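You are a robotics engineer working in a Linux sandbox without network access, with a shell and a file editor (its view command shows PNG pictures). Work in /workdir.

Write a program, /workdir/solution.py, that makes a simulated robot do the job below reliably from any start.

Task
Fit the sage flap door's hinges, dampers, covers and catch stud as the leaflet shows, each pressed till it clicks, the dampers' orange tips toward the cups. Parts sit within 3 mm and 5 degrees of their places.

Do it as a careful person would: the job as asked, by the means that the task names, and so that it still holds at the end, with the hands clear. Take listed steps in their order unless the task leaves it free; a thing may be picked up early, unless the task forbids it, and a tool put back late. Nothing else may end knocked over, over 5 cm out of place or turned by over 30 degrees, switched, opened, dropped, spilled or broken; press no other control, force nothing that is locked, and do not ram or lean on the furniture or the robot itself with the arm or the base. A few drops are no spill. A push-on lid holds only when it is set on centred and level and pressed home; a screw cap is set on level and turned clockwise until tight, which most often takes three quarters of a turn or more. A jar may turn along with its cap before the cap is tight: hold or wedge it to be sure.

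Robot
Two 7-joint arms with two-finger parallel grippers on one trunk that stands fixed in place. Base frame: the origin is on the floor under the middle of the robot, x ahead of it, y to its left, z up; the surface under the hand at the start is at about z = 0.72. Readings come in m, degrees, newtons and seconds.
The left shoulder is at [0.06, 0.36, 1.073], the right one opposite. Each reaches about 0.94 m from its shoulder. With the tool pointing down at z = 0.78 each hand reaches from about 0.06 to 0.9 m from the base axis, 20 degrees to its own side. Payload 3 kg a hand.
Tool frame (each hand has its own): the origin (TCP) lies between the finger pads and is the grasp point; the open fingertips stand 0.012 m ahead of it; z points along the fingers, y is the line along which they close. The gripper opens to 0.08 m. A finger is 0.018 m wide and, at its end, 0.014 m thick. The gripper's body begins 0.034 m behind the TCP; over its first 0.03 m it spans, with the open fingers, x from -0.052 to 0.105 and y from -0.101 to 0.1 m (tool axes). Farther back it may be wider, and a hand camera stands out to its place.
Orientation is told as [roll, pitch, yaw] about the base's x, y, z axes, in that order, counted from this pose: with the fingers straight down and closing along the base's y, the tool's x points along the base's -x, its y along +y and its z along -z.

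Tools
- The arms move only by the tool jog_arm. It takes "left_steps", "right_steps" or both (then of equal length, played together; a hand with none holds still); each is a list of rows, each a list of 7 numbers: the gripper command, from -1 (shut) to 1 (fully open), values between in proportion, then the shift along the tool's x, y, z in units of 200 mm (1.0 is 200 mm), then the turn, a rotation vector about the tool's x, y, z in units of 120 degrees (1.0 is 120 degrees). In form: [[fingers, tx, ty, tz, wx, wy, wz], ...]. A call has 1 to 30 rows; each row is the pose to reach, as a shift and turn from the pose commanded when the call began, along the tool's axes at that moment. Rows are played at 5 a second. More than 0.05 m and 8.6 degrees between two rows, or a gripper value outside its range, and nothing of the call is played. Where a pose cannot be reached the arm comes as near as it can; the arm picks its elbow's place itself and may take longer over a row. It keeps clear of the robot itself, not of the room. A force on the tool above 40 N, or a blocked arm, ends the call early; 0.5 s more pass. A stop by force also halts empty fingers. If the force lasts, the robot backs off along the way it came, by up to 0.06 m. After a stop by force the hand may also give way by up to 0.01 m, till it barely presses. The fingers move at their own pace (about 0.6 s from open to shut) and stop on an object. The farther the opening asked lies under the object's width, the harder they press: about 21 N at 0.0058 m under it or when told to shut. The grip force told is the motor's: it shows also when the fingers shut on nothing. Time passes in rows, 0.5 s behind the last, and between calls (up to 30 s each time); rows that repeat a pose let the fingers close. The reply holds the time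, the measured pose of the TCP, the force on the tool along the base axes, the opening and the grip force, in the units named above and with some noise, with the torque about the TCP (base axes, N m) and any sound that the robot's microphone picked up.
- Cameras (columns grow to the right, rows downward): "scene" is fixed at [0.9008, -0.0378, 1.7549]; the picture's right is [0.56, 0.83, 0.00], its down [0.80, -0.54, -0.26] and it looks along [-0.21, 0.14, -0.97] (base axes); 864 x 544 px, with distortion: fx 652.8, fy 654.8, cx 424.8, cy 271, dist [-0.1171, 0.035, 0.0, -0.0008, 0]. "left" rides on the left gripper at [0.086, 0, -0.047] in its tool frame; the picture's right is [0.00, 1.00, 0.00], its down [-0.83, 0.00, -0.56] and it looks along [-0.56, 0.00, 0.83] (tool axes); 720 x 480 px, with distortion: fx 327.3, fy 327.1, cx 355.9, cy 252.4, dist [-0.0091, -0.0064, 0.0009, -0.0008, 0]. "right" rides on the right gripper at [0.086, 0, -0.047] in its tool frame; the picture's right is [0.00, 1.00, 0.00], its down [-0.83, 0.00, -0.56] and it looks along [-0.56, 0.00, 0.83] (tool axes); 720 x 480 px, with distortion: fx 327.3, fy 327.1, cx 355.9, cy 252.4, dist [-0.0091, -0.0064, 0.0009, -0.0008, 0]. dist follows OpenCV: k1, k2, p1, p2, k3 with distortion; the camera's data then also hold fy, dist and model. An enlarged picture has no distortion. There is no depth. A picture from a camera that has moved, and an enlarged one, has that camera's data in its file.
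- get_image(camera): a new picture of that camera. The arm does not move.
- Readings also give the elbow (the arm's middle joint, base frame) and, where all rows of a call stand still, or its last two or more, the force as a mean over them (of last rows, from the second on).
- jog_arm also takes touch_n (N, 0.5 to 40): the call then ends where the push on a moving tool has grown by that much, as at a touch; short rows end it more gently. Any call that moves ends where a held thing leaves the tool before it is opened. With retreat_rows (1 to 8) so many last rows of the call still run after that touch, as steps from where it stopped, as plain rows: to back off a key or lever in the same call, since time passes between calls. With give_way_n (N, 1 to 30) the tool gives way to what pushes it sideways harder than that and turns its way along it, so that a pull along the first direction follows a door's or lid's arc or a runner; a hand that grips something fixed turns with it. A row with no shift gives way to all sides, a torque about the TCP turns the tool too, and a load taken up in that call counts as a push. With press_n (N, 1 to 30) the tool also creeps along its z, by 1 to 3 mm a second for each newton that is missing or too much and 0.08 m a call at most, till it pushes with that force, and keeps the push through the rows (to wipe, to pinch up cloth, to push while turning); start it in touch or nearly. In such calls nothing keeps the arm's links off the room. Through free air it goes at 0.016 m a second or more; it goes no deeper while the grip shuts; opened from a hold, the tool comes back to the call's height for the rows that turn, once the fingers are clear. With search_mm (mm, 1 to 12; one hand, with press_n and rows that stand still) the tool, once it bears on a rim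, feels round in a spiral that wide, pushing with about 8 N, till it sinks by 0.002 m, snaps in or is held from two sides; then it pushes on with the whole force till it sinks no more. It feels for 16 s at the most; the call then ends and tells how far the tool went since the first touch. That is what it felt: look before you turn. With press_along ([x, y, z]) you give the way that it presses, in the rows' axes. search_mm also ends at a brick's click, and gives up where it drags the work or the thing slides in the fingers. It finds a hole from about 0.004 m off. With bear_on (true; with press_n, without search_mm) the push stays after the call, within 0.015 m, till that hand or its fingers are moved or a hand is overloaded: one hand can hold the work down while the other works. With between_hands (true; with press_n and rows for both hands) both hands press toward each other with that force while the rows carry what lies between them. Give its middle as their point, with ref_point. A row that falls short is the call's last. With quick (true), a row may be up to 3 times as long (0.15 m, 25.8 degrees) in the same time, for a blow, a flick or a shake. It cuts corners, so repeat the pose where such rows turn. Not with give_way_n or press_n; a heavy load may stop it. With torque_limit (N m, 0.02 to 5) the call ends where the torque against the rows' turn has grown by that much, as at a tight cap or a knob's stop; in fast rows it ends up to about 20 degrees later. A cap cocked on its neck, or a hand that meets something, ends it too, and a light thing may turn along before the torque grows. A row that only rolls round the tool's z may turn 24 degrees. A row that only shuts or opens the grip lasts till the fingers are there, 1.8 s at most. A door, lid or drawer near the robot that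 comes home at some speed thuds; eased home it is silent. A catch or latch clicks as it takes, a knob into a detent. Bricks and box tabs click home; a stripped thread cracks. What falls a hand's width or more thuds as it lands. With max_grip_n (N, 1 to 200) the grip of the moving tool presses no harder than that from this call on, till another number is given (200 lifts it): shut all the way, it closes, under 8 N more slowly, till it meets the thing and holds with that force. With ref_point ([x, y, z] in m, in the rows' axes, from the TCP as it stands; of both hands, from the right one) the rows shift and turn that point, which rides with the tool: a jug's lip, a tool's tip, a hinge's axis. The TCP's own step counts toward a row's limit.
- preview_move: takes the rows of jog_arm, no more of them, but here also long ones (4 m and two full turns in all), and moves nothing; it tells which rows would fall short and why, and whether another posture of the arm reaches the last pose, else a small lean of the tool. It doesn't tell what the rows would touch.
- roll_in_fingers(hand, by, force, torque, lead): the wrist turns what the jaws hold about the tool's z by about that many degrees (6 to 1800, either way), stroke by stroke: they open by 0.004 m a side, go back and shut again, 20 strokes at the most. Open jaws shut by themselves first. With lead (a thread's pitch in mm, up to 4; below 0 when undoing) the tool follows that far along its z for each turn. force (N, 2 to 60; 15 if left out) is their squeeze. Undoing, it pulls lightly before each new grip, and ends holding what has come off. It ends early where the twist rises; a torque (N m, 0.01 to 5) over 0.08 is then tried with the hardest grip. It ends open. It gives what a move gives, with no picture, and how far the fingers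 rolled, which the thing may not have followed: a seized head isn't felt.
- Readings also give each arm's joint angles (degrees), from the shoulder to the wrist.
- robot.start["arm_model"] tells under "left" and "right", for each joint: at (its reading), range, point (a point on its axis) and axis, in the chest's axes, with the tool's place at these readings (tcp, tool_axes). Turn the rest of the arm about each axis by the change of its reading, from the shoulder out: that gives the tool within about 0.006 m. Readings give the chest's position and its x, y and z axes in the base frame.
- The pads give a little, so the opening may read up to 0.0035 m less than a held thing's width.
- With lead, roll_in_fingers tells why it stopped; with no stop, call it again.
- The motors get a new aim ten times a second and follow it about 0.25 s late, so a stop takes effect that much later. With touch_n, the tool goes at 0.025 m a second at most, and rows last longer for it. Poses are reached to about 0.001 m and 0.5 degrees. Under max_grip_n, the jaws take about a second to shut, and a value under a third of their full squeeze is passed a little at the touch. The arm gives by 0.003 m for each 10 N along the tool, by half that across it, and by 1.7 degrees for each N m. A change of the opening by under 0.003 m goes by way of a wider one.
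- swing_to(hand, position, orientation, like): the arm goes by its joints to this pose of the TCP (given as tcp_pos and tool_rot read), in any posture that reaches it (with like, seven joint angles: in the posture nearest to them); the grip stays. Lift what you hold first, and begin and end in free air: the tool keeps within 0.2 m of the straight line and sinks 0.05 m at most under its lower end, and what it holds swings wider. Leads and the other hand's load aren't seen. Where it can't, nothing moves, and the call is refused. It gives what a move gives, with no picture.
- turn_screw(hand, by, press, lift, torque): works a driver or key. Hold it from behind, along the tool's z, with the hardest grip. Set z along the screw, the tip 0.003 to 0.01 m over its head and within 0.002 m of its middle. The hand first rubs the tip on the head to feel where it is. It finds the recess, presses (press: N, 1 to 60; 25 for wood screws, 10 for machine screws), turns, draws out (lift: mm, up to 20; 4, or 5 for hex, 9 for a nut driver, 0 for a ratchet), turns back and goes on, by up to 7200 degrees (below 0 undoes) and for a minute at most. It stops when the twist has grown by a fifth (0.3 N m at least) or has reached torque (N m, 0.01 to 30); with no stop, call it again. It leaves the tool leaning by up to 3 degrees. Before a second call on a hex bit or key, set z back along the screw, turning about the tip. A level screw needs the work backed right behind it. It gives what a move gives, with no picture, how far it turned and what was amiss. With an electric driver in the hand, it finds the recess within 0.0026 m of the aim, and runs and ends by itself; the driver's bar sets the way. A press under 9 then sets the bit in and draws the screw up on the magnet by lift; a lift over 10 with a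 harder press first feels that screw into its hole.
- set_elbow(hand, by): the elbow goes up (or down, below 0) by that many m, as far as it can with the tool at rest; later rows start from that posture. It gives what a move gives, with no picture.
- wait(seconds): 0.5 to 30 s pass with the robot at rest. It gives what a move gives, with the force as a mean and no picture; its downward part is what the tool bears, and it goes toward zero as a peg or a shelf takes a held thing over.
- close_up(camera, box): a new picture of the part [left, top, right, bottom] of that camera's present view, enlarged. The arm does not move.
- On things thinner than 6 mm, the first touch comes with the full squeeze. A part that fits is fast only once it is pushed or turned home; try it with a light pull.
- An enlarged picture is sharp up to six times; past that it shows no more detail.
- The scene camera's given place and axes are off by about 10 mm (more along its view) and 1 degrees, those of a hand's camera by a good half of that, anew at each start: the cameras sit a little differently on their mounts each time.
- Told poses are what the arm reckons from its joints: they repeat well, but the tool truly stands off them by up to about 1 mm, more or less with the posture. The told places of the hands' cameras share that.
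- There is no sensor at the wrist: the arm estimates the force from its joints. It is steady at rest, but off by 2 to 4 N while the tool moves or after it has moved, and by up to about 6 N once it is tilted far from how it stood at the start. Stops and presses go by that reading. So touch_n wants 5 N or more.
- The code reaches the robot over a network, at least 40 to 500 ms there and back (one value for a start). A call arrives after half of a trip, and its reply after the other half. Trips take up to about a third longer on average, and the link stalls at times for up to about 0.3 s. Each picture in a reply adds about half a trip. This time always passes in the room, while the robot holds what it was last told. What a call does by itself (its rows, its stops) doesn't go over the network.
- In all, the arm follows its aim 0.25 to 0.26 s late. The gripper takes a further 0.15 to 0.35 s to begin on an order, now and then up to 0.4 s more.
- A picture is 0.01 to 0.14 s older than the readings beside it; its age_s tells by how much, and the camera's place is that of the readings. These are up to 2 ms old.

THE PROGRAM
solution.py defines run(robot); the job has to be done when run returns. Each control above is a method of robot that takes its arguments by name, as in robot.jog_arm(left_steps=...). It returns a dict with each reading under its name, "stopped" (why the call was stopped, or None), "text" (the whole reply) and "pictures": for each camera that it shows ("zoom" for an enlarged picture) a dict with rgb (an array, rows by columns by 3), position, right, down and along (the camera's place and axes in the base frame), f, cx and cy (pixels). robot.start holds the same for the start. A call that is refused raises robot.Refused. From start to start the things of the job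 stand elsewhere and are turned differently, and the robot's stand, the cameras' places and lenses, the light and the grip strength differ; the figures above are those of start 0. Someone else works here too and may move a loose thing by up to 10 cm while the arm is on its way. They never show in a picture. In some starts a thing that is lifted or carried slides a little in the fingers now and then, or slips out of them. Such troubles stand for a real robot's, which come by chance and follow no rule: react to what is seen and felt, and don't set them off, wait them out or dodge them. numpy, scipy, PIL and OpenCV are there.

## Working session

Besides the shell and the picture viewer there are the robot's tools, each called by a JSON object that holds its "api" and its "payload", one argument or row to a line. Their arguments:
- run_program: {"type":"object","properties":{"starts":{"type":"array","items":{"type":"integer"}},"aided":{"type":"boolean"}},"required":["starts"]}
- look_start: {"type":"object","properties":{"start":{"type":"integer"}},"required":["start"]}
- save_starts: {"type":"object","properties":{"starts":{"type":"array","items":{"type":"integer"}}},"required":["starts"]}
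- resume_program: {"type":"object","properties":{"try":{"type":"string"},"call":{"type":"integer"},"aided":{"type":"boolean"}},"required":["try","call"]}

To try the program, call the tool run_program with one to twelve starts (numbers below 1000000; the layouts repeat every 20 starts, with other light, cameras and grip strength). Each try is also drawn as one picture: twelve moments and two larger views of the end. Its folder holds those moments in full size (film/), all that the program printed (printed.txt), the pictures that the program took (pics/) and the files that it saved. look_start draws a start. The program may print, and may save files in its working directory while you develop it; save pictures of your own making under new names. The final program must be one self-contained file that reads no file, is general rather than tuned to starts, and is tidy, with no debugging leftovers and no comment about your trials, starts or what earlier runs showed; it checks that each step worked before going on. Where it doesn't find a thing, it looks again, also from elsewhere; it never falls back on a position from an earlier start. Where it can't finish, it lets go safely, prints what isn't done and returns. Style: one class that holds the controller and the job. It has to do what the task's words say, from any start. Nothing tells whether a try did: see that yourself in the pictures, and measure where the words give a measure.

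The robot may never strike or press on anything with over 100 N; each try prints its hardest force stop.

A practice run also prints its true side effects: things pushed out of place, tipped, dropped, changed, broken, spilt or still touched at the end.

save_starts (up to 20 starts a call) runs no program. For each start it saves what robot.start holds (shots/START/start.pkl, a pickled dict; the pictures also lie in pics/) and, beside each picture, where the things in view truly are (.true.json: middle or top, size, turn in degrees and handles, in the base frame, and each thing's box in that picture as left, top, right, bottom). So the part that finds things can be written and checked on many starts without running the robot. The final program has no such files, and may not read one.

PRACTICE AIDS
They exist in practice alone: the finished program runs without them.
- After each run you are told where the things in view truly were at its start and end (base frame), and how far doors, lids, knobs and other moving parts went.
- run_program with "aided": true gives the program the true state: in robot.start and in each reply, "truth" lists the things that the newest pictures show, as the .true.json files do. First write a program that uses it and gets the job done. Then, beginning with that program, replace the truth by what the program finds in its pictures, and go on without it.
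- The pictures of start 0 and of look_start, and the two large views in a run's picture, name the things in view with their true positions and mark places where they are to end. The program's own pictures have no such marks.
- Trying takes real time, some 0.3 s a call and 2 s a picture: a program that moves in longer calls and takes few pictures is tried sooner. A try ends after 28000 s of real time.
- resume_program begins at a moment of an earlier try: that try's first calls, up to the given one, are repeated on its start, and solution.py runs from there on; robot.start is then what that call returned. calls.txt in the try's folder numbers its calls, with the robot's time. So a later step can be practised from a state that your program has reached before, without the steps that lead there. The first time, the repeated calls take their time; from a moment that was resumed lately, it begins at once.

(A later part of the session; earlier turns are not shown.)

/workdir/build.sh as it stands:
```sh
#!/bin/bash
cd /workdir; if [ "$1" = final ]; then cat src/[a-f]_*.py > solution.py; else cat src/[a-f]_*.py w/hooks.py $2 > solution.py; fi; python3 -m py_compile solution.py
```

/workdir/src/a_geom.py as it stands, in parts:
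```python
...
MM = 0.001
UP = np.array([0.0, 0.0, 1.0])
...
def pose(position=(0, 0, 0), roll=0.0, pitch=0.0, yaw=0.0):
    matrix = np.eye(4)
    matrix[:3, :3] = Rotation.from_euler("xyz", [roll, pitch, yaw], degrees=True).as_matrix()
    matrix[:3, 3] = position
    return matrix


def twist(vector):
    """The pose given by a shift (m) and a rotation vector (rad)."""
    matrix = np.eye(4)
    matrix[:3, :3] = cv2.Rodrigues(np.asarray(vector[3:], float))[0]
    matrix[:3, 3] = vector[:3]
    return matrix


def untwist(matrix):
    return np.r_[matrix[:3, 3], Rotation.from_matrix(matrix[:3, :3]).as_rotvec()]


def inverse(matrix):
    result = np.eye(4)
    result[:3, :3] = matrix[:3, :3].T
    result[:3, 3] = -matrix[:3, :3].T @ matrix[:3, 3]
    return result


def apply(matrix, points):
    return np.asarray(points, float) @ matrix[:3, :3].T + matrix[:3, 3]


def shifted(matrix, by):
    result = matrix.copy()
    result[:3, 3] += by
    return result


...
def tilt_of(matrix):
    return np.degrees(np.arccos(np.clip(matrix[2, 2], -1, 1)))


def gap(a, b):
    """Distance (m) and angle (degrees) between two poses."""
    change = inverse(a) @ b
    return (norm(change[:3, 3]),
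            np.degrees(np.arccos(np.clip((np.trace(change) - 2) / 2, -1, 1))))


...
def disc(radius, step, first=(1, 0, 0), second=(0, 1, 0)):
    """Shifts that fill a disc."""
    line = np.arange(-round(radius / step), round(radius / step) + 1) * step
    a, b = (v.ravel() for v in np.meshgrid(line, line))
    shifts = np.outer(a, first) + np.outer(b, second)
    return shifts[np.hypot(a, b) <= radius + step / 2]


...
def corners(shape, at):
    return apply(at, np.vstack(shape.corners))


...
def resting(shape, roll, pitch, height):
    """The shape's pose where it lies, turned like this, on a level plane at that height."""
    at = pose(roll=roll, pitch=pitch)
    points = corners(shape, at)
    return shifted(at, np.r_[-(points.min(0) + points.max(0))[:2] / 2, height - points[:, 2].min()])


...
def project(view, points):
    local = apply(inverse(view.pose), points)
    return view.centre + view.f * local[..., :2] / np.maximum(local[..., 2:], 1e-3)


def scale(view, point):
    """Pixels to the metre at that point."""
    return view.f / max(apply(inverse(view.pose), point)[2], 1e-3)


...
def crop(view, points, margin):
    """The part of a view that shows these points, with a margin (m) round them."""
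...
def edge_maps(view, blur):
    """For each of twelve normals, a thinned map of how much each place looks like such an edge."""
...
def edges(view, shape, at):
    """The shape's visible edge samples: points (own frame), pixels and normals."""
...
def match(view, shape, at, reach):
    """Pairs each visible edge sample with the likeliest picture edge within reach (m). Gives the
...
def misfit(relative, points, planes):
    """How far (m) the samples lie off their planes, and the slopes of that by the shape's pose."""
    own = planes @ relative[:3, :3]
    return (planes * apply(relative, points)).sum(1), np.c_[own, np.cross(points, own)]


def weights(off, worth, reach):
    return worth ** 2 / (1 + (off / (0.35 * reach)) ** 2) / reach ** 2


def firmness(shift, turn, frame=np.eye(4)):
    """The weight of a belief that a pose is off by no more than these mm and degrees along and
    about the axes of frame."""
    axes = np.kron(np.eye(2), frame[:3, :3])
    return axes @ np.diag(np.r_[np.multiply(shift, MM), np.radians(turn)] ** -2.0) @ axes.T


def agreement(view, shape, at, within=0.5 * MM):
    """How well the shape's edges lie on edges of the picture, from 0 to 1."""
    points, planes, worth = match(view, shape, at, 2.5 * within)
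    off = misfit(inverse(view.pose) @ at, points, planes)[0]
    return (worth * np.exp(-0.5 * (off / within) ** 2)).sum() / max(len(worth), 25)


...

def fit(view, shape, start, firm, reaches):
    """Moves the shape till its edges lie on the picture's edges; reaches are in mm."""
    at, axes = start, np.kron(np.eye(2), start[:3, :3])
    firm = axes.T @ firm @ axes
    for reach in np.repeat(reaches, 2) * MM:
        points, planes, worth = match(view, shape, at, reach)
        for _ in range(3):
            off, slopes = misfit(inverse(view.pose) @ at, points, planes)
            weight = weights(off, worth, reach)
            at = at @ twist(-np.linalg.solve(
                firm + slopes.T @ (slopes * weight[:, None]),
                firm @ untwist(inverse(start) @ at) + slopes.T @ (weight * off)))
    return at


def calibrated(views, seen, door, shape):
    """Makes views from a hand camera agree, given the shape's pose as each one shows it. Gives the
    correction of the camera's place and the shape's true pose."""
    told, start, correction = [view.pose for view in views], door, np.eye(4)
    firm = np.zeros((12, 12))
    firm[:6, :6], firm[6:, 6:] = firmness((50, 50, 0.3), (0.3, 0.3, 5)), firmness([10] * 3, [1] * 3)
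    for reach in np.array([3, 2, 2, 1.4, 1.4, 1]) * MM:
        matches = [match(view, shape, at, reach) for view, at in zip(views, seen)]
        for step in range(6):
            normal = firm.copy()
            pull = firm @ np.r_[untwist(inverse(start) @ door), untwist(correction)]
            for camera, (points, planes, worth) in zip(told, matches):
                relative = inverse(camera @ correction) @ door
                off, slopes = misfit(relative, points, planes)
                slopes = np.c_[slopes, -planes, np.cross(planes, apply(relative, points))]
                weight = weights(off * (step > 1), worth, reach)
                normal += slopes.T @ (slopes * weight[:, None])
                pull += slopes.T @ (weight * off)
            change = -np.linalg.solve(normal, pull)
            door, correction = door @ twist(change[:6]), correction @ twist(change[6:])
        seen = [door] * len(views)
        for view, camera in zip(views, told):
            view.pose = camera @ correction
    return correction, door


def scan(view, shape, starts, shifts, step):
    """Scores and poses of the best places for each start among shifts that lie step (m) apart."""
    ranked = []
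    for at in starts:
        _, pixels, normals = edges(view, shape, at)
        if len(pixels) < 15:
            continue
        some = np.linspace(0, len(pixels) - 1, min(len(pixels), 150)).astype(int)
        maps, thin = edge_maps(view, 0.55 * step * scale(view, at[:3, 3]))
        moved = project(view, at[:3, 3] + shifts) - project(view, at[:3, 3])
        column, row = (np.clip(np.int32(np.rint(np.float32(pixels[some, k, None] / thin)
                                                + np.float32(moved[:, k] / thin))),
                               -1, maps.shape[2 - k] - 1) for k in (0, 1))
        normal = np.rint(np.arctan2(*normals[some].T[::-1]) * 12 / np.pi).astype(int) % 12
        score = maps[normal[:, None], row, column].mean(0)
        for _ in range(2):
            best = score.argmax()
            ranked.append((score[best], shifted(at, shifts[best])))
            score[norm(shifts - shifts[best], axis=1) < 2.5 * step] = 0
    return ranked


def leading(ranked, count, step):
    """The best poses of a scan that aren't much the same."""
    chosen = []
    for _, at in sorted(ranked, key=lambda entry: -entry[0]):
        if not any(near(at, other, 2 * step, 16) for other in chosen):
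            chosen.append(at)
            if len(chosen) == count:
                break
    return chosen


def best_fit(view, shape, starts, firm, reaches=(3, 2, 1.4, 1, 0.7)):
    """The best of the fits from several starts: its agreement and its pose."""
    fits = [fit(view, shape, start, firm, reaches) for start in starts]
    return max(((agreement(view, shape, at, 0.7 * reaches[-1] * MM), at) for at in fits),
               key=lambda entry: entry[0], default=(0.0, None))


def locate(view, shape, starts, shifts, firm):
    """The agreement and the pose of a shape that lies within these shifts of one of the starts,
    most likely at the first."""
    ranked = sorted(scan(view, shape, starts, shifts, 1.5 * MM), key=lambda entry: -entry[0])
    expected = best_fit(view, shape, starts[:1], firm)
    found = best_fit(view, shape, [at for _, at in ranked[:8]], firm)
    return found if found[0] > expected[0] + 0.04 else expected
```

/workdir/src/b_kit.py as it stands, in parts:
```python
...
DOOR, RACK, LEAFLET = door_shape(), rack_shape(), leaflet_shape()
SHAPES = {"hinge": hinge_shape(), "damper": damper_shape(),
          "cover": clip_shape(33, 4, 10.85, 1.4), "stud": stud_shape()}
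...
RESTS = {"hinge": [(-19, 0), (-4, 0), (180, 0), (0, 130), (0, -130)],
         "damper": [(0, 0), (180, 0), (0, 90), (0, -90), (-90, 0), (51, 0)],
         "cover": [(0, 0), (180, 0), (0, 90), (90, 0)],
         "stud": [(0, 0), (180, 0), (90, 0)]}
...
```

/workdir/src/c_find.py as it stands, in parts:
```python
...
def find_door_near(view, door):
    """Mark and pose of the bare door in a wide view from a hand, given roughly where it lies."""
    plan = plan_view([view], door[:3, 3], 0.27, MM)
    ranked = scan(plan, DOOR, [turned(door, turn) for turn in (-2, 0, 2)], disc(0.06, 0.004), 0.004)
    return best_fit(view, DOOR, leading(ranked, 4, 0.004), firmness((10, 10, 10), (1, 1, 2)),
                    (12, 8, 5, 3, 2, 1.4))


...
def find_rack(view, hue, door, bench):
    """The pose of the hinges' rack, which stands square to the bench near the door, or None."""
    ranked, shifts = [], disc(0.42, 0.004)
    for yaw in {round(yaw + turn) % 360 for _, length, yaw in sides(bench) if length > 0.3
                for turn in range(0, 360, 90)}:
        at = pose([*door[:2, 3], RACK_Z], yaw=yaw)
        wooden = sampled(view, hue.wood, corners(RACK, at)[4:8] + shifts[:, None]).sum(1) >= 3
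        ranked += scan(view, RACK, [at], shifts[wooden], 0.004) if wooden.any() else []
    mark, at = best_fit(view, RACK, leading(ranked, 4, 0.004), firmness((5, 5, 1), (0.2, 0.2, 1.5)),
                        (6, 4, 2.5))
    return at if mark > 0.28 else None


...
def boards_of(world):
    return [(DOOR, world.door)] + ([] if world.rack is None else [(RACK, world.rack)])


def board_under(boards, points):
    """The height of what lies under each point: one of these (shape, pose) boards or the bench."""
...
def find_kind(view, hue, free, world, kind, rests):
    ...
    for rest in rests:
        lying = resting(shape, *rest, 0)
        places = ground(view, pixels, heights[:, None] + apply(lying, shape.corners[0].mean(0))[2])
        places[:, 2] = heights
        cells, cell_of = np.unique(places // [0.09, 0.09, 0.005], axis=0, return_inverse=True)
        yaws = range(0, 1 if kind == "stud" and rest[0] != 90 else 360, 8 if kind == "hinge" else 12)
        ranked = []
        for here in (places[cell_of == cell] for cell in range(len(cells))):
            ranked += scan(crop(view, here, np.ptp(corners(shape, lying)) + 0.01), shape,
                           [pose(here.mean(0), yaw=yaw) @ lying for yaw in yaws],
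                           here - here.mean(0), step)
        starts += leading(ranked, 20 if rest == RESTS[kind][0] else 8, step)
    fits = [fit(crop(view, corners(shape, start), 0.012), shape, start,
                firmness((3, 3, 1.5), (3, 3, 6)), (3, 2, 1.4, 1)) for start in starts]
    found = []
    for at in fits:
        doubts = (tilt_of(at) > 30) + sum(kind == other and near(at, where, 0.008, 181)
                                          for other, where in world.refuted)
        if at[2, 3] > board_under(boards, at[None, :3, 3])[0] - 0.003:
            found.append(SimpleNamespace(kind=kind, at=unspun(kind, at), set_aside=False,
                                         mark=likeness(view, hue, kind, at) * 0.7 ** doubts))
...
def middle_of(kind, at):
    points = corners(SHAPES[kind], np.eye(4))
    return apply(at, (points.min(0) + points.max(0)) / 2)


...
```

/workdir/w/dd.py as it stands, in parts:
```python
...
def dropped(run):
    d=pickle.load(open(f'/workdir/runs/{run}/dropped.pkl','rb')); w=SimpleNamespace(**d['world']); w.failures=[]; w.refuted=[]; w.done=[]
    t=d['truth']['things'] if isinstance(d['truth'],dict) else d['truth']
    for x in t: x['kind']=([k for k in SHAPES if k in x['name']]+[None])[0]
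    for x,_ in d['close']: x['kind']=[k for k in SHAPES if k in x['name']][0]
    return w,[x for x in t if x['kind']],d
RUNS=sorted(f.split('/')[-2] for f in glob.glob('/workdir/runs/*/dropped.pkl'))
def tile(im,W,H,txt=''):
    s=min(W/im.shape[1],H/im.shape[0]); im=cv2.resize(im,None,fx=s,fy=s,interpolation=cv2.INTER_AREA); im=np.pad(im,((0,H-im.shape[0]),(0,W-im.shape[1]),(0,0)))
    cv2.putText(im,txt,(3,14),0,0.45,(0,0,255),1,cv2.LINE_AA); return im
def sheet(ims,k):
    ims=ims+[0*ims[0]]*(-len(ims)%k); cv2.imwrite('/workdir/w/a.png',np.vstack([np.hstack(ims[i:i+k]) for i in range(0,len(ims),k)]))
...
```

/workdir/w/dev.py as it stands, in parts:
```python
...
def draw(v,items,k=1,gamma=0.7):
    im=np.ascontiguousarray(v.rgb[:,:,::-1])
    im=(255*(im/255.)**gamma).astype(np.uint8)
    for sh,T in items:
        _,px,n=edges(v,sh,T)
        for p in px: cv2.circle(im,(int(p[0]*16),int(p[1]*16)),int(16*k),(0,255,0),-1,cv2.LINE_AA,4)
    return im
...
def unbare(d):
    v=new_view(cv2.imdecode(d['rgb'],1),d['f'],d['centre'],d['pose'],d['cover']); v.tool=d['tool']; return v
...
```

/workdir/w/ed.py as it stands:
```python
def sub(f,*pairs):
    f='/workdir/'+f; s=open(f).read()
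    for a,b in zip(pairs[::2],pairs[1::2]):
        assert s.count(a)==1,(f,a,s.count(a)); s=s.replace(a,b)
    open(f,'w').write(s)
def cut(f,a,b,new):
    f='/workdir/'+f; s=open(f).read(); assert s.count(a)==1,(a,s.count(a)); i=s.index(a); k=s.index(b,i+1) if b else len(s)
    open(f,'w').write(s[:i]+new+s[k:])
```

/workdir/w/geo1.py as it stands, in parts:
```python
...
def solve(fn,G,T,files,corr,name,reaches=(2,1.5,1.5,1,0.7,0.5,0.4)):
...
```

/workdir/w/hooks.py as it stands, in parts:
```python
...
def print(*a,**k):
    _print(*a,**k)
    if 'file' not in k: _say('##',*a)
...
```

```bash
cd /workdir; cat w/hooks.py; echo ------; cat w/x3.py; echo -----; cat w/dd.py; echo -----; cat w/t13.py; echo ------; cat w/t12.py; echo -----; cat w/dev.py
```

```text
# ================================================================ development hooks
import pickle, time, traceback
_n=[0]; _log=open('log.txt','w'); _F=[None]
def _say(*a):
    print('%6.1f'%(_F[0].readings['time_s'] if _F[0] else 0),*a,file=_log,flush=True)
def _fmt(X): return 'None' if X is None else '[%.1f %.1f %.1f | %.1f %.1f %.1f]'%(*X[:3,3]*1e3,*Rotation.from_matrix(X[:3,:3]).as_euler('xyz',degrees=True))
def _name(shape):
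    for k,v in list(SHAPES.items())+[('door',DOOR),('rack',RACK),('leaflet',LEAFLET)]:
        if v is shape: return k
    return 'site'
def _draw(v,items,name):
    im=(255*(np.ascontiguousarray(v.rgb[:,:,::-1])/255.)**0.7).astype(np.uint8)
    for sh,T in items:
        for p in edges(v,sh,T)[1]: cv2.circle(im,(int(p[0]*16),int(p[1]*16)),16,(0,255,0),-1,cv2.LINE_AA,4)
    _n[0]+=1; fn='o%03d_%s'%(_n[0],name); cv2.imwrite(fn+'.jpg',im); return fn
def _bare(v): return dict(rgb=cv2.imencode('.png',v.rgb)[1],f=v.f,centre=v.centre,pose=v.pose,cover=v.cover,tool=v.cover[0][1] if v.cover else None)
_best_fit=best_fit
def best_fit(view,shape,starts,firm,*a,**k):
    m,at=_best_fit(view,shape,starts,firm,*a,**k)
    fn=_draw(view,[(shape,at)] if at is not None else [],_name(shape))
    if len(view.cover): pickle.dump((_bare(view),shape,starts,at),open(fn+'.pkl','wb'))
    _say('   fit',fn,'%.2f'%m,_fmt(at))
    return m,at
_find_parts=find_parts
def find_parts(view,hue,world):
    t=time.process_time(); parts,cl=_find_parts(view,hue,world)
    fn=_draw(view,loose_things(parts)+fixtures(world)+[(DOOR,world.door)],'survey')
    pickle.dump((_bare(view),{**vars(world),'slide':None,'done':[s.name for s in world.done]}),open(fn+'.pkl','wb'))
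    _say('   parts',fn,'%.0fs'%(time.process_time()-t),'door',_fmt(world.door),'clutter',len(cl),*['\n          '+p.kind+_fmt(p.at)+' %.2f'%p.mark for p in parts])
    return parts,cl
def _short(a):
    if isinstance(a,np.ndarray) and a.shape==(4,4): return _fmt(a)
    if isinstance(a,SimpleNamespace): return getattr(a,'name',None) or (a.kind+_fmt(a.at) if hasattr(a,'kind') else ('goal'+_fmt(a.goal) if hasattr(a,'goal') else ('%s cost %.1f grasp %s open %.0f'%(a.hand,a.cost,_fmt(a.grasp.tool@DOWN),a.grasp.opening*1e3) if hasattr(a,'grasp') else '.')))
    if isinstance(a,float): return '%.4f'%a
    return '' if callable(a) else str(a)[:60]
def _wrap(name):
    f=getattr(DoorFitter,name)
    def g(self,*a,**k):
        _F[0]=self; _say(name,*map(_short,a),*[f'{x}={_short(y)}' for x,y in k.items()])
        r=f(self,*a,**k)
        if name=='calibrate': _say('  corr',*[c+_fmt(x) for c,x in self.corrections.items()],'door',_fmt(self.world.door))
        if name=='sight_load': _say('   held',_fmt(self.load.held))
        if r is not None and name!='sight_load': _say('  ',name,'->',_short(r))
        return r
    setattr(DoorFitter,name,g)
for _m in vars(DoorFitter).copy():
    if not _m.startswith('_') and _m not in 'view_of hand_room plans stand_back grip tool width push play follow move rise set_fingers travel park hover carrier zoom look advance work feel_down'.split(): _wrap(_m)
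_play=DoorFitter.play
def _p(self,ways,**o):
    _F[0]=self
    try: return _play(self,ways,**o)
    finally:
        r=self.readings; extra=[x[:60 if 'as much as was asked' in x else 170] for x in r['text'].split('\n') if not x.startswith(('left','right','chest','time_s')) and x.strip()]
        for h,w in ways.items():
            d,a=gap(self.tool(h),w[-1])
            if o or extra or d>0.004 or a>1 or len(ways)>1 or (self.openings[h]==0 and len(w)==3): _say('     play',h,len(w),{k:v for k,v in o.items() if k!='press_along'},'left',np.round((self.tool(h)-w[-1])[:3,3]*1e3,1),'%.1fdeg'%a,'z %.1f'%(self.tool(h)[2,3]*1e3),'F',r.get(h+'_mean force',r[h+'_contact_force']),'w',r[h+'_width'],*extra,*(['J',r[h+'_joint angles']] if d>0.004 and not o else []))
DoorFitter.play=_p
_park=DoorFitter.park
def _pk(self,*hands):
    t=self.readings['time_s']; _park(self,*hands)
    if self.readings['time_s']>t:
        for h in hands: _say('     parked',h,np.round(self.readings[h+'_joint angles']).astype(int).tolist(),self.readings[h+'_elbow'])
DoorFitter.park=_pk
_print=print
def print(*a,**k):
    _print(*a,**k)
    if 'file' not in k: _say('##',*a)
def run(robot):
    t=time.time(); f=DoorFitter(robot); f.troubles=(RuntimeError,robot.Refused)
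    try: f.work()
    except Exception: print(traceback.format_exc()[-900:])
    print('sim %.0fs real %.0fs cpu %.0fs'%(f.readings['time_s'],time.time()-t,time.process_time()))
------
def drop_parts(f,robot,kinds,rng):
    w=f.world
    for kind in kinds:
        try:
            ps=[p for p in w.loose if p.kind==kind and not hasattr(p,'junk')]
            if not ps: continue
            p=min(ps,key=lambda p:taking_now(w,p).min()); lift=lambda tk: best_move(present_relief(w,p),p.kind,tk,p.at,[p.at])
            m=f.approach(p,lift); f.take(p,m); h=m.hand
            for k in range(50):
                site=[s for s in SITES if s.kind==kind][rng.integers(1 if kind=='stud' else 2)]
                a=rng.uniform(0.15,1); spot=(1-a)*p.at[:3,3]+a*(w.door@site.seat)[:3,3]; spot[2]=rng.uniform(0.79,0.82)
                o=spot-SHOULDERS[h]; T=tool_pose(spot,np.degrees(np.arctan2(o[1],o[0]))-SIDE[h]*rng.uniform(-40,120))@pose(roll=rng.uniform(-10,10),pitch=rng.uniform(-20,20))
                if depth_in(w.bench,spot)>0.08 and strain(h,T)<1.5 and all(norm((q.at[:3,3]-spot)[:2])>0.05 for q in w.loose): break
            f.travel(h,T); f.load=None; f.openings[h]=0.05
            d=unit(np.r_[(w.door[:3,3]-spot)[:2],0])*rng.uniform(0,0.08)
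            f.play({h:[shifted(T,d*k/4) for k in range(1,5)]}); f.rise(h,0.04)
            w.loose.append(SimpleNamespace(kind=kind,at=pose([*(spot+d*.8)[:2],0.755]),junk=1,set_aside=True,mark=1))
        except RuntimeError as e: print('prep',e); f.recover(); f.survey()
    w.failures.clear()
def run(robot):
    t=time.time(); f=DoorFitter(robot); f.troubles=(RuntimeError,robot.Refused); w=f.world
    try:
        f.calibrate(); f.survey()
        rng=np.random.default_rng(int(abs(robot.start['left_tcp_pos'][0])*1e4+abs(robot.start['right_tcp_pos'][1])*1e4))
        drop_parts(f,robot,['hinge','hinge','damper','cover','damper','cover','stud'],rng)
        out=dict(plans={},close=[])
        for cam in CAMERAS:
            out['plans'][cam]=_bare(f.plans(cam)[1])
            if cam=='scene': out['truth']=robot.get_image(camera='scene')['truth']
        things=out['truth']['things'] if isinstance(out['truth'],dict) else out['truth']
        for x in things:
            kind=[k for k in SHAPES if k in x['name']]
            if kind and x['centre'][2]>0.7:
                c=np.array(x['centre']); h=HANDS[int(c[1]<0)]; o=c-SHOULDERS[h]; print(kind[0],x['centre'],x['yaw'],x['tilt'])
                for turn in (rng.uniform(-40,30),rng.uniform(60,130)):
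                    try: f.hover(h,tool_pose(c+[0,0,0.01],np.degrees(np.arctan2(o[1],o[0]))-SIDE[h]*turn),0.05)
                    except RuntimeError: continue
                    out['close'].append((x,_bare(f.look(h,c+disc(0.06 if kind[0]=='hinge' else 0.025,0.01),0.02))))
        out['world']={**vars(w),'slide':None,'loose':[]}
        pickle.dump(out,open('dropped.pkl','wb'))
    except Exception: print(traceback.format_exc()[-900:])
    print('sim %.0fs real %.0fs cpu %.0fs'%(f.readings['time_s'],time.time()-t,time.process_time()))
-----
from dev import *
def dropped(run):
    d=pickle.load(open(f'/workdir/runs/{run}/dropped.pkl','rb')); w=SimpleNamespace(**d['world']); w.failures=[]; w.refuted=[]; w.done=[]
    t=d['truth']['things'] if isinstance(d['truth'],dict) else d['truth']
    for x in t: x['kind']=([k for k in SHAPES if k in x['name']]+[None])[0]
    for x,_ in d['close']: x['kind']=[k for k in SHAPES if k in x['name']][0]
    return w,[x for x in t if x['kind']],d
RUNS=sorted(f.split('/')[-2] for f in glob.glob('/workdir/runs/*/dropped.pkl'))
def tile(im,W,H,txt=''):
    s=min(W/im.shape[1],H/im.shape[0]); im=cv2.resize(im,None,fx=s,fy=s,interpolation=cv2.INTER_AREA); im=np.pad(im,((0,H-im.shape[0]),(0,W-im.shape[1]),(0,0)))
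    cv2.putText(im,txt,(3,14),0,0.45,(0,0,255),1,cv2.LINE_AA); return im
def sheet(ims,k):
    ims=ims+[0*ims[0]]*(-len(ims)%k); cv2.imwrite('/workdir/w/a.png',np.vstack([np.hstack(ims[i:i+k]) for i in range(0,len(ims),k)]))
if __name__=='__main__':
    ims=[]
    for r in RUNS:
        w,t,d=dropped(r)
        for x,b in d['close'][::2]: ims.append(tile(draw(unbare(b),[]),230,190,'%s %s %d'%(r[-3:],x['kind'],x['tilt'])))
    sheet(ims,7)
-----
# close look at dropped parts
from dd import *
from multiprocessing import Pool
cv2.setNumThreads(1)
def leans(kind):
    if kind=='stud': return [(r,0) for r in (0,30,57,90,120,150,180)]
    return RESTS[kind]+[(r,p) for p in range(-75,76,25) for r in np.linspace(0,360,round(14*np.cos(np.radians(p))),endpoint=False)]
def seek(view,world,kind,middle):
    shape=SHAPES[kind]; step=(3 if kind=='hinge' else 2)*MM
    heights=sorted(set(board_under(boards_of(world),middle+disc(0.04 if kind=='hinge' else 0.015,0.005))))
    heights={heights[0],heights[-1]}
    starts=[pose([*middle[:2],h],yaw=y)@resting(shape,*l,0) for h in heights for l in leans(kind) for y in range(0,360,15)]
    ranked=scan(view,shape,starts,disc(8*step,step),step)
    fits=[fit(view,shape,s,firmness((6,6,8),(10,10,10)),(5,3.5,2.5,1.8,1.3)) for s in leading(ranked,30,step)]
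    fits=sorted(fits,key=lambda at:-agreement(view,shape,at,MM))[:4]
    return best_fit(view,shape,fits,firmness((6,6,8),(10,10,10)),(2,1.4,1,0.7))
def one(a):
    r,i=a; t0=time.process_time(); w,t,d=dropped(r); x,b=d['close'][i]; v=unbare(b); k=x['kind']
    v.cover+=fixtures(w)+door_with(w.door,[])
    rng=np.random.default_rng(i); m,at=seek(v,w,k,np.array(x['centre'])+rng.uniform(-.005,.005,3))
    e=norm(middle_of(k,at)-x['centre'])*1e3; bad=e>3.5 or abs(tilt_of(at)-x['tilt'])>6
    return '%s %2d %-6s %3d: %.2f e %.1f tilt %3.0f %s %.0fs'%(r[-3:],i,k,x['tilt'],m,e,tilt_of(at),'BAD'*bad,time.process_time()-t0),tile(draw(v,[(SHAPES[k],at)],1.5),320,215,'%s %d %.2f'%(r[-3:],i,m)),bad
if __name__=='__main__':
    jobs=[(r,i) for r in RUNS for i in range(len(dropped(r)[2]['close'])) if i%2==int(sys.argv[1])]; ims=[]
    for o,im,bad in Pool(2).imap(one,jobs):
        print(o,flush=True)
        if bad: ims.append(im)
    if ims: sheet(ims,5)
------
# survey on dropped parts
from dd import *
from multiprocessing import Pool
cv2.setNumThreads(1)
def judge(x,parts):
    e=[(norm(middle_of(p.kind,p.at)[:2]-x['centre'][:2]),p) for p in parts if p.kind==x['kind']]
    if not e or min(e,key=lambda e:e[0])[0]>0.02: return '%s%d:MISS'%(x['kind'][0],x['tilt'])
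    d,p=min(e,key=lambda e:e[0]); bad=d>.006 or abs(tilt_of(p.at)-x['tilt'])>10
    return '%s%d:%s%d'%(x['kind'][0],x['tilt'],'~' if bad else '',100*p.mark)
def one(a):
    r,cam=a; t0=time.process_time(); w,t,d=dropped(r); v=unbare(d['plans'][cam])
    parts,cl=find_parts(v,colours(v,door_tint(v,w.door)),w)
    false=['%s%d'%(p.kind[0],100*p.mark) for p in parts if min(norm(middle_of(p.kind,p.at)[:2]-x['centre'][:2]) for x in t if x['kind']==p.kind)>0.02]
    pts=np.array([x['centre'] for x in t]); c=crop(v,pts,0.07)
    cv2.imwrite(f'/workdir/w/dv_{r}_{cam}.jpg',draw(c,loose_things(parts),0.6))
    return '%s %-5s '%(r[-3:],cam)+' '.join('%-9s'%judge(x,parts) for x in t)+' false '+' '.join(false)+' %.0fs'%(time.process_time()-t0)
if __name__=='__main__':
    cams=sys.argv[1].split(',')
    for o in Pool(2).imap(one,[(r,c) for r in RUNS for c in cams if len(sys.argv)<3 or r[-3:] in sys.argv[2:]]): print(o,flush=True)
-----
import sys,pickle,glob,json,time
sys.path.insert(0,'/workdir/w')
import numpy as np,cv2
for _f in sorted(glob.glob('/workdir/src/[a-e]_*.py')): exec(compile(open(_f).read(),_f,'exec'))
from mont import mont
np.set_printoptions(precision=2,suppress=True,linewidth=170)
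def V(p,corr=np.eye(4),cover=()): return new_view(p['rgb'],p['f'],(p['cx'],p['cy']),camera_of(p)@corr,cover)
def draw(v,items,k=1,gamma=0.7):
    im=np.ascontiguousarray(v.rgb[:,:,::-1])
    im=(255*(im/255.)**gamma).astype(np.uint8)
    for sh,T in items:
        _,px,n=edges(v,sh,T)
        for p in px: cv2.circle(im,(int(p[0]*16),int(p[1]*16)),int(16*k),(0,255,0),-1,cv2.LINE_AA,4)
    return im
def fmt(X): return str(np.round(X[:3,3]*1e3,1))+str(np.round(Rotation.from_matrix(X[:3,:3]).as_euler('xyz',degrees=True),1))
def unbare(d):
    v=new_view(cv2.imdecode(d['rgb'],1),d['f'],d['centre'],d['pose'],d['cover']); v.tool=d['tool']; return v
def survey_of(f):
    d,w=pickle.load(open(f,'rb')); w=SimpleNamespace(**w); w.done=[s for s in SITES if s.name in w.done]; w.failures=[]; return unbare(d),w
```

```bash
cd /workdir; ./build.sh final; cd w; export OMP_NUM_THREADS=1 OPENBLAS_NUM_THREADS=1; sed -i "s/'BAD'\*bad/'BAD'*bool(bad)/" t13.py; time python3 t13.py 0
```

```text
121  0 hinge   28: 0.47 e 33.0 tilt 150 BAD 16s
121  2 damper  95: 0.68 e 0.8 tilt  95  6s
121  4 cover  180: 0.60 e 2.2 tilt   5 BAD 5s
121  6 hinge    0: 0.62 e 0.6 tilt   0  17s
121  8 damper  90: 0.73 e 0.7 tilt  90  6s
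121 10 cover    0: 0.77 e 0.6 tilt   1  5s
121 12 stud    90: 0.66 e 1.3 tilt  92  1s
124  0 hinge   19: 0.55 e 1.2 tilt  19  10s
124  2 damper  90: 0.61 e 0.7 tilt  90  6s
124  4 cover    0: 0.83 e 1.5 tilt   0  6s
124  6 hinge   19: 0.57 e 0.5 tilt  18  10s
124  8 damper   0: 0.71 e 1.3 tilt   1  6s
124 10 cover  177: 0.58 e 1.0 tilt   6 BAD 6s
124 12 stud   180: 0.74 e 2.0 tilt 180  1s
129  0 hinge   23: 0.65 e 1.0 tilt  23  16s
129  2 damper  90: 0.61 e 1.5 tilt  89  5s
129  4 cover   25: 0.74 e 7.9 tilt  26 BAD 4s
129  6 hinge   42: 0.41 e 55.9 tilt  55 BAD 14s
129  8 damper 180: 0.68 e 1.2 tilt 179  5s
129 10 cover  180: 0.65 e 0.7 tilt 179  5s
129 12 stud    90: 0.80 e 0.6 tilt  90  1s
131  0 hinge   35: 0.52 e 20.7 tilt 130 BAD 12s
131  2 damper 180: 0.64 e 0.9 tilt 179  6s
131  4 cover    0: 0.74 e 0.9 tilt   6 BAD 5s
131  6 hinge  135: 0.40 e 52.7 tilt  86 BAD 17s
131  8 damper 180: 0.59 e 2.0 tilt 177  6s
131 10 cover    0: 0.79 e 8.6 tilt   0 BAD 4s
131 12 stud    90: 0.69 e 0.4 tilt  91  1s
134  0 hinge    2: 0.62 e 0.6 tilt   1  14s
134  2 damper 126: 0.67 e 0.7 tilt 126  6s
134  4 cover    0: 0.68 e 1.4 tilt   5  6s
134  6 hinge   15: 0.61 e 0.9 tilt  15  14s
134  8 damper  90: 0.68 e 2.1 tilt  85  6s
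134 10 cover    0: 0.74 e 1.3 tilt   6 BAD 5s
134 12 stud    57: 0.60 e 1.1 tilt  53  1s
137  0 hinge   12: 0.42 e 42.2 tilt  55 BAD 14s
137  2 damper 180: 0.60 e 1.0 tilt 180  5s
137  4 cover  180: 0.64 e 1.2 tilt 177  5s
137  6 hinge   19: 0.58 e 1.1 tilt  18  8s
137  8 damper  90: 0.67 e 0.3 tilt  91  5s
137 10 cover  180: 0.65 e 1.1 tilt 180  6s
real	2m34.701s
user	4m58.344s
sys	0m1.235s
```

View /workdir/w/a.png

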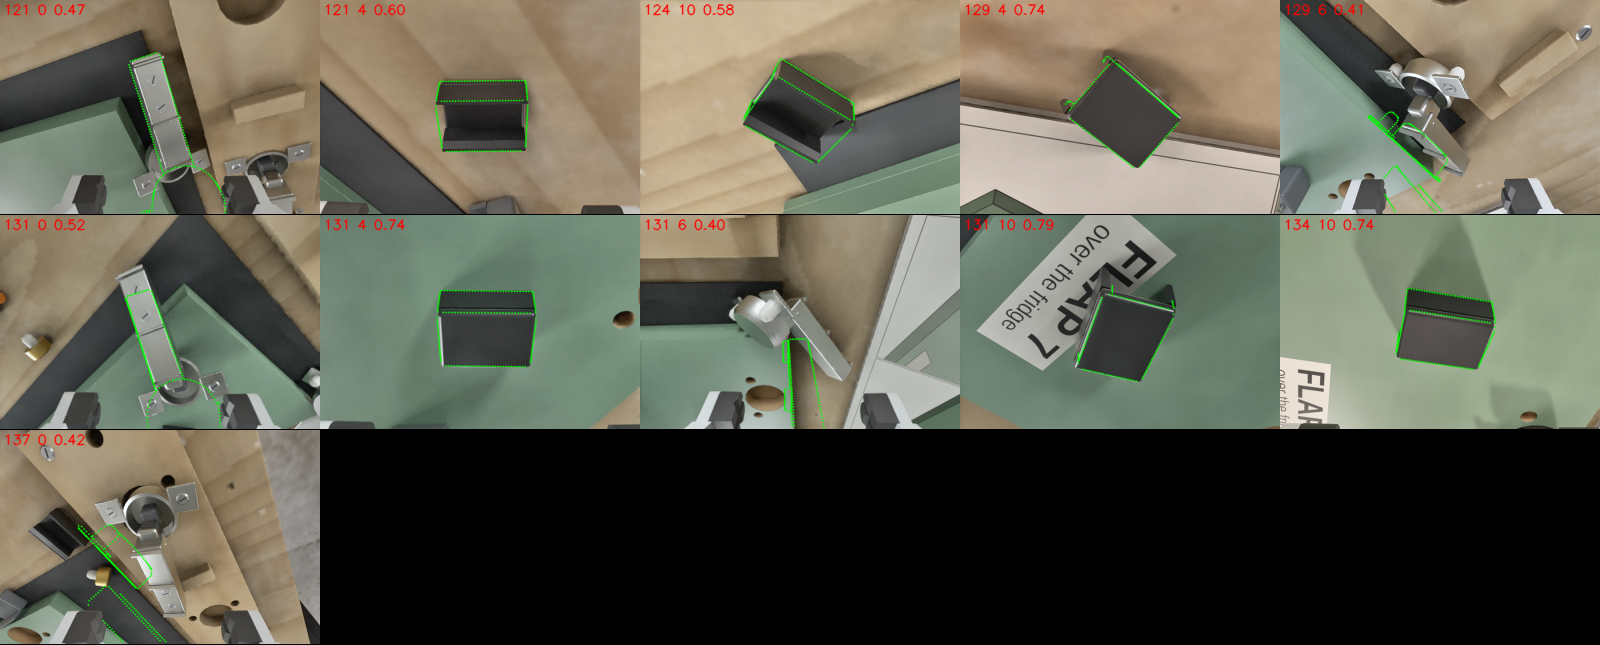

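```bash
cd /workdir; export OMP_NUM_THREADS=1 OPENBLAS_NUM_THREADS=1; cp -r src old/src_0300; python3 - <<'E'
import sys; sys.path.insert(0,'w'); from ed import *
A='src/a_geom.py'
cut(A,'def fit(view, shape','def calibrated','''def fit(views, shape, start, firm, reaches):
    """Moves the shape till its edges lie on the pictures' edges; reaches are in mm."""
    at, axes = start, np.kron(np.eye(2), start[:3, :3])
    firm = axes.T @ firm @ axes
    for reach in np.repeat(reaches, 2) * MM:
        matches = [match(view, shape, at, reach) for view in views]
        for _ in range(3):
            normal, pull = firm.copy(), firm @ untwist(inverse(start) @ at)
            for view, (points, planes, worth) in zip(views, matches):
                off, slopes = misfit(inverse(view.pose) @ at, points, planes)
                weight = weights(off, worth, reach)
                normal += slopes.T @ (slopes * weight[:, None])
                pull += slopes.T @ (weight * off)
            at = at @ twist(-np.linalg.solve(normal, pull))
    return at


''')
cut(A,'def scan(view, shape','def leading','''def shift_scores(view, shape, at, shifts, step):
    """How much of the shape's edges lies near edges of the picture, for each shift."""
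    _, pixels, normals = edges(view, shape, at)
    if len(pixels) < 15:
        return np.zeros(len(shifts))
    some = np.linspace(0, len(pixels) - 1, min(len(pixels), 150)).astype(int)
    maps, thin = edge_maps(view, 0.55 * step * scale(view, at[:3, 3]))
    middle = apply(at, shape.corners[0].mean(0))
    moved = project(view, middle + shifts) - project(view, middle)
    column, row = (np.clip(np.int32(np.rint(np.float32(pixels[some, k, None] / thin)
                                            + np.float32(moved[:, k] / thin))),
                           -1, maps.shape[2 - k] - 1) for k in (0, 1))
    normal = np.rint(np.arctan2(*normals[some].T[::-1]) * 12 / np.pi).astype(int) % 12
    return maps[normal[:, None], row, column].mean(0)


def scan(views, shape, starts, shifts, step):
    """Scores and poses of the best places for each start among shifts that lie step (m) apart."""
    ranked = []
    for at in starts:
        score = sum(shift_scores(view, shape, at, shifts, step) for view in views)
        for _ in range(2 * score.any()):
            best = score.argmax()
            ranked.append((score[best], shifted(at, shifts[best])))
            score[norm(shifts - shifts[best], axis=1) < 2.5 * step] = 0
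    return ranked


''')
sub(A,'fits = [fit(view, shape, start, firm, reaches)','fits = [fit([view], shape, start, firm, reaches)','sorted(scan(view, shape','sorted(scan([view], shape')
C='src/c_find.py'
sub(C,'scan(plan, DOOR','scan([plan], DOOR','scan(view, RACK','scan([view], RACK','scan(crop(view, here, np.ptp(corners(shape, lying)) + 0.01), shape','scan([crop(view, here, np.ptp(corners(shape, lying)) + 0.01)], shape','fit(crop(view, corners(shape, start), 0.012), shape','fit([crop(view, corners(shape, start), 0.012)], shape')
E
cat w/ed.py
cat > w/t13.py <<'E'
# two close looks at dropped parts
from dd import *
from multiprocessing import Pool
cv2.setNumThreads(1)
def leans(kind):
    if kind=='stud': return [(r,0) for r in (0,30,57,90,120,150,180)]
    if kind=='hinge': return RESTS[kind]+[(r,p) for r in range(-45,31,12) for p in list(range(-45,46,15))+[-135,-90,90,135,180]]
    return RESTS[kind]+[(r,p) for p in range(-75,76,25) for r in np.linspace(0,360,round(14*np.cos(np.radians(p))),endpoint=False)]
def seek(views,world,kind,middle):
    shape=SHAPES[kind]; step=(3 if kind=='hinge' else 2)*MM
    heights=board_under(boards_of(world),middle+disc(0.04 if kind=='hinge' else 0.015,0.005))
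    lo,hi=heights.min()-0.003,heights.max()+0.004
    shifts=np.vstack([disc(6*step,step)+z*UP for z in np.arange(lo,hi,1.5*step)-(lo+hi)/2])
    starts=[pose([*middle[:2],(lo+hi)/2],yaw=y)@resting(shape,*l,0) for l in leans(kind) for y in range(0,360,15)]
    ranked=scan(views,shape,starts,shifts,step)
    fits=[fit(views,shape,s,firmness((6,6,8),(10,10,10)),(5,3.5,2.5,1.8,1.3)) for s in leading(ranked,24,step)]
    return sorted([(np.mean([agreement(v,shape,at,0.7*MM) for v in views]),at) for at in fits],key=lambda e:-e[0])
def one(a):
    r,i=a; t0=time.process_time(); w,t,d=dropped(r); x=d['close'][i][0]; k=x['kind']
    views=[unbare(b) for y,b in d['close'] if y['name']==x['name']]
    rng=np.random.default_rng(i); res=seek(views,w,k,np.array(x['centre'])+rng.uniform(-.005,.005,3)); m,at=res[0]
    def wrong(at): return norm(middle_of(k,at)-x['centre'])*1e3>3.5 or abs(tilt_of(at)-x['tilt'])>6
    e=norm(middle_of(k,at)-x['centre'])*1e3; bad=wrong(at)
    oth=[(m2,a2) for m2,a2 in res if (not wrong(a2) if bad else gap(at,a2)[0]>0.006 or abs(tilt_of(a2)-tilt_of(at))>20)]
    return '%s %2d %-6s %3d: %.2f e %.1f tilt %3.0f %s %s %.0fs'%(r[-3:],i,k,x['tilt'],m,e,tilt_of(at),'BAD'*bool(bad),'next %.2f (%.0f)'%(oth[0][0],tilt_of(oth[0][1])) if oth else '',time.process_time()-t0),[tile(draw(v,[(SHAPES[k],at)],1.5),320,215,'%s %d %.2f'%(r[-3:],i,m)) for v in views],bad
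if __name__=='__main__':
    jobs=[]
    for r in RUNS:
        c=dropped(r)[2]['close']
        jobs+=[(r,i) for i in range(len(c)) if (i==0 or c[i][0]['name']!=c[i-1][0]['name']) and c[i][0]['kind'][0] in sys.argv[1]]
    ims=[]
    for o,im,bad in Pool(2).imap(one,jobs):
        print(o,flush=True)
        if bad: ims+=im
    if ims: sheet(ims,4)
E
cd w; time python3 t13.py hdcs
```

```text
def sub(f,*pairs):
    f='/workdir/'+f; s=open(f).read()
    for a,b in zip(pairs[::2],pairs[1::2]):
        assert s.count(a)==1,(f,a,s.count(a)); s=s.replace(a,b)
    open(f,'w').write(s)
def cut(f,a,b,new):
    f='/workdir/'+f; s=open(f).read(); assert s.count(a)==1,(a,s.count(a)); i=s.index(a); k=s.index(b,i+1) if b else len(s)
    open(f,'w').write(s[:i]+new+s[k:])
121  0 hinge   28: 0.65 e 0.8 tilt  28  next 0.37 (159) 38s
121  2 damper  95: 0.32 e 1.1 tilt  96  next 0.21 (23) 14s
121  4 cover  180: 0.33 e 1.0 tilt 178  next 0.30 (4) 10s
121  6 hinge    0: 0.58 e 0.6 tilt   0  next 0.22 (156) 43s
121  8 damper  90: 0.32 e 0.7 tilt  90  next 0.22 (89) 17s
121 10 cover    0: 0.37 e 0.6 tilt   1  next 0.23 (177) 12s
121 12 stud    90: 0.71 e 0.5 tilt  92  next 0.49 (50) 1s
124  0 hinge   19: 0.43 e 0.4 tilt  19  next 0.30 (161) 36s
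124  2 damper  90: 0.47 e 0.9 tilt  90  next 0.31 (179) 16s
124  4 cover    0: 0.39 e 1.5 tilt   3  next 0.26 (46) 14s
124  6 hinge   19: 0.30 e 0.9 tilt  19  next 0.14 (178) 34s
124  8 damper   0: 0.36 e 1.4 tilt   0  next 0.25 (46) 17s
124 10 cover  177: 0.29 e 1.7 tilt 177  next 0.27 (5) 14s
124 12 stud   180: 0.73 e 1.8 tilt 180  next 0.50 (86) 2s
129  0 hinge   23: 0.24 e 11.9 tilt  43 BAD  39s
129  2 damper  90: 0.31 e 1.3 tilt  90  next 0.20 (83) 17s
129  4 cover   25: 0.36 e 1.5 tilt  24  next 0.24 (81) 14s
129  6 hinge   42: 0.48 e 1.1 tilt  42  next 0.26 (53) 42s
129  8 damper 180: 0.32 e 1.4 tilt 179  next 0.19 (6) 16s
129 10 cover  180: 0.32 e 0.7 tilt 180  next 0.27 (6) 12s
129 12 stud    90: 0.71 e 0.5 tilt  91  next 0.57 (23) 2s
131  0 hinge   35: 0.28 e 0.8 tilt  35  next 0.15 (164) 39s
131  2 damper 180: 0.32 e 1.0 tilt 179  next 0.23 (3) 18s
131  4 cover    0: 0.39 e 0.7 tilt   0  next 0.25 (179) 13s
131  6 hinge  135: 0.39 e 0.7 tilt 135  next 0.23 (136) 37s
131  8 damper 180: 0.31 e 1.2 tilt 179  next 0.20 (150) 15s
131 10 cover    0: 0.34 e 0.5 tilt   1  next 0.20 (22) 12s
131 12 stud    90: 0.68 e 0.2 tilt  92  next 0.54 (87) 2s
134  0 hinge    2: 0.52 e 0.7 tilt   2  next 0.26 (41) 39s
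134  2 damper 126: 0.24 e 1.1 tilt 127  next 0.20 (57) 13s
134  4 cover    0: 0.39 e 1.0 tilt   0  next 0.22 (178) 11s
134  6 hinge   15: 0.61 e 1.0 tilt  15  next 0.27 (90) 43s
134  8 damper  90: 0.20 e 6.2 tilt  95 BAD  16s
134 10 cover    0: 0.40 e 0.7 tilt   0  next 0.24 (175) 14s
134 12 stud    57: 0.61 e 1.0 tilt  58  next 0.49 (61) 2s
137  0 hinge   12: 0.56 e 1.1 tilt  11  next 0.24 (133) 42s
137  2 damper 180: 0.32 e 1.2 tilt 180  next 0.21 (159) 17s
137  4 cover  180: 0.28 e 0.9 tilt 177  next 0.23 (19) 14s
137  6 hinge   19: 0.45 e 1.0 tilt  19  next 0.21 (127) 36s
137  8 damper  90: 0.35 e 0.6 tilt  91  next 0.17 (3) 17s
137 10 cover  180: 0.31 e 1.4 tilt 179  next 0.26 (1) 15s
real	7m2.699s
user	13m46.349s
sys	0m1.293s
```

```bash
cd /workdir/w; export OMP_NUM_THREADS=1 OPENBLAS_NUM_THREADS=1; sed -i "s/if y\['name'\]==x\['name'\]/if y['centre']==x['centre']/" t13.py; time python3 t13.py hdc
```

```text
121  0 hinge   28: 0.66 e 0.7 tilt  28  next 0.37 (160) 23s
121  2 damper  95: 0.63 e 1.1 tilt  96  next 0.43 (23) 8s
121  4 cover  180: 0.65 e 1.0 tilt 178  next 0.59 (4) 9s
121  6 hinge    0: 0.59 e 0.6 tilt   1  next 0.36 (23) 24s
121  8 damper  90: 0.64 e 0.7 tilt  90  next 0.43 (89) 11s
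121 10 cover    0: 0.75 e 0.6 tilt   1  next 0.46 (177) 9s
124  0 hinge   19: 0.56 e 0.7 tilt  19  next 0.37 (160) 21s
124  2 damper  90: 0.67 e 0.9 tilt  90  next 0.39 (3) 11s
124  4 cover    0: 0.77 e 1.5 tilt   3  next 0.53 (46) 9s
124  6 hinge   19: 0.59 e 0.9 tilt  19  next 0.29 (178) 21s
124  8 damper   0: 0.73 e 1.4 tilt   0  next 0.49 (46) 11s
124 10 cover  177: 0.58 e 1.7 tilt 177  next 0.53 (5) 8s
129  0 hinge   23: 0.66 e 0.9 tilt  23  next 0.30 (178) 25s
129  2 damper  90: 0.63 e 1.3 tilt  90  next 0.41 (83) 11s
129  4 cover   25: 0.73 e 1.5 tilt  24  next 0.47 (81) 9s
129  6 hinge   42: 0.64 e 1.0 tilt  42  next 0.32 (133) 24s
129  8 damper 180: 0.64 e 1.4 tilt 179  next 0.38 (6) 12s
129 10 cover  180: 0.64 e 0.7 tilt 180  next 0.55 (6) 9s
131  0 hinge   35: 0.55 e 0.8 tilt  35  next 0.31 (164) 20s
131  2 damper 180: 0.64 e 1.0 tilt 179  next 0.45 (3) 11s
131  4 cover    0: 0.78 e 0.7 tilt   0  next 0.50 (179) 9s
131  6 hinge  135: 0.59 e 0.6 tilt 135  next 0.33 (129) 25s
131  8 damper 180: 0.62 e 1.2 tilt 179  next 0.40 (150) 11s
131 10 cover    0: 0.68 e 0.5 tilt   1  next 0.39 (22) 7s
134  0 hinge    2: 0.56 e 0.6 tilt   2  next 0.28 (47) 22s
134  2 damper 126: 0.48 e 1.1 tilt 127  next 0.40 (57) 10s
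134  4 cover    0: 0.78 e 1.0 tilt   0  next 0.45 (178) 9s
134  6 hinge   15: 0.62 e 1.1 tilt  14  next 0.34 (154) 23s
134  8 damper  90: 0.39 e 6.2 tilt  95 BAD  11s
134 10 cover    0: 0.80 e 0.7 tilt   0  next 0.49 (175) 9s
137  0 hinge   12: 0.60 e 1.4 tilt  12  next 0.31 (137) 24s
137  2 damper 180: 0.63 e 1.2 tilt 180  next 0.42 (159) 10s
137  4 cover  180: 0.57 e 0.9 tilt 177  next 0.46 (19) 9s
137  6 hinge   19: 0.59 e 1.0 tilt  19  next 0.33 (171) 19s
137  8 damper  90: 0.70 e 0.6 tilt  91  next 0.35 (3) 10s
137 10 cover  180: 0.62 e 1.4 tilt 179  next 0.51 (1) 9s
real	4m22.046s
user	8m25.703s
sys	0m1.416s
```

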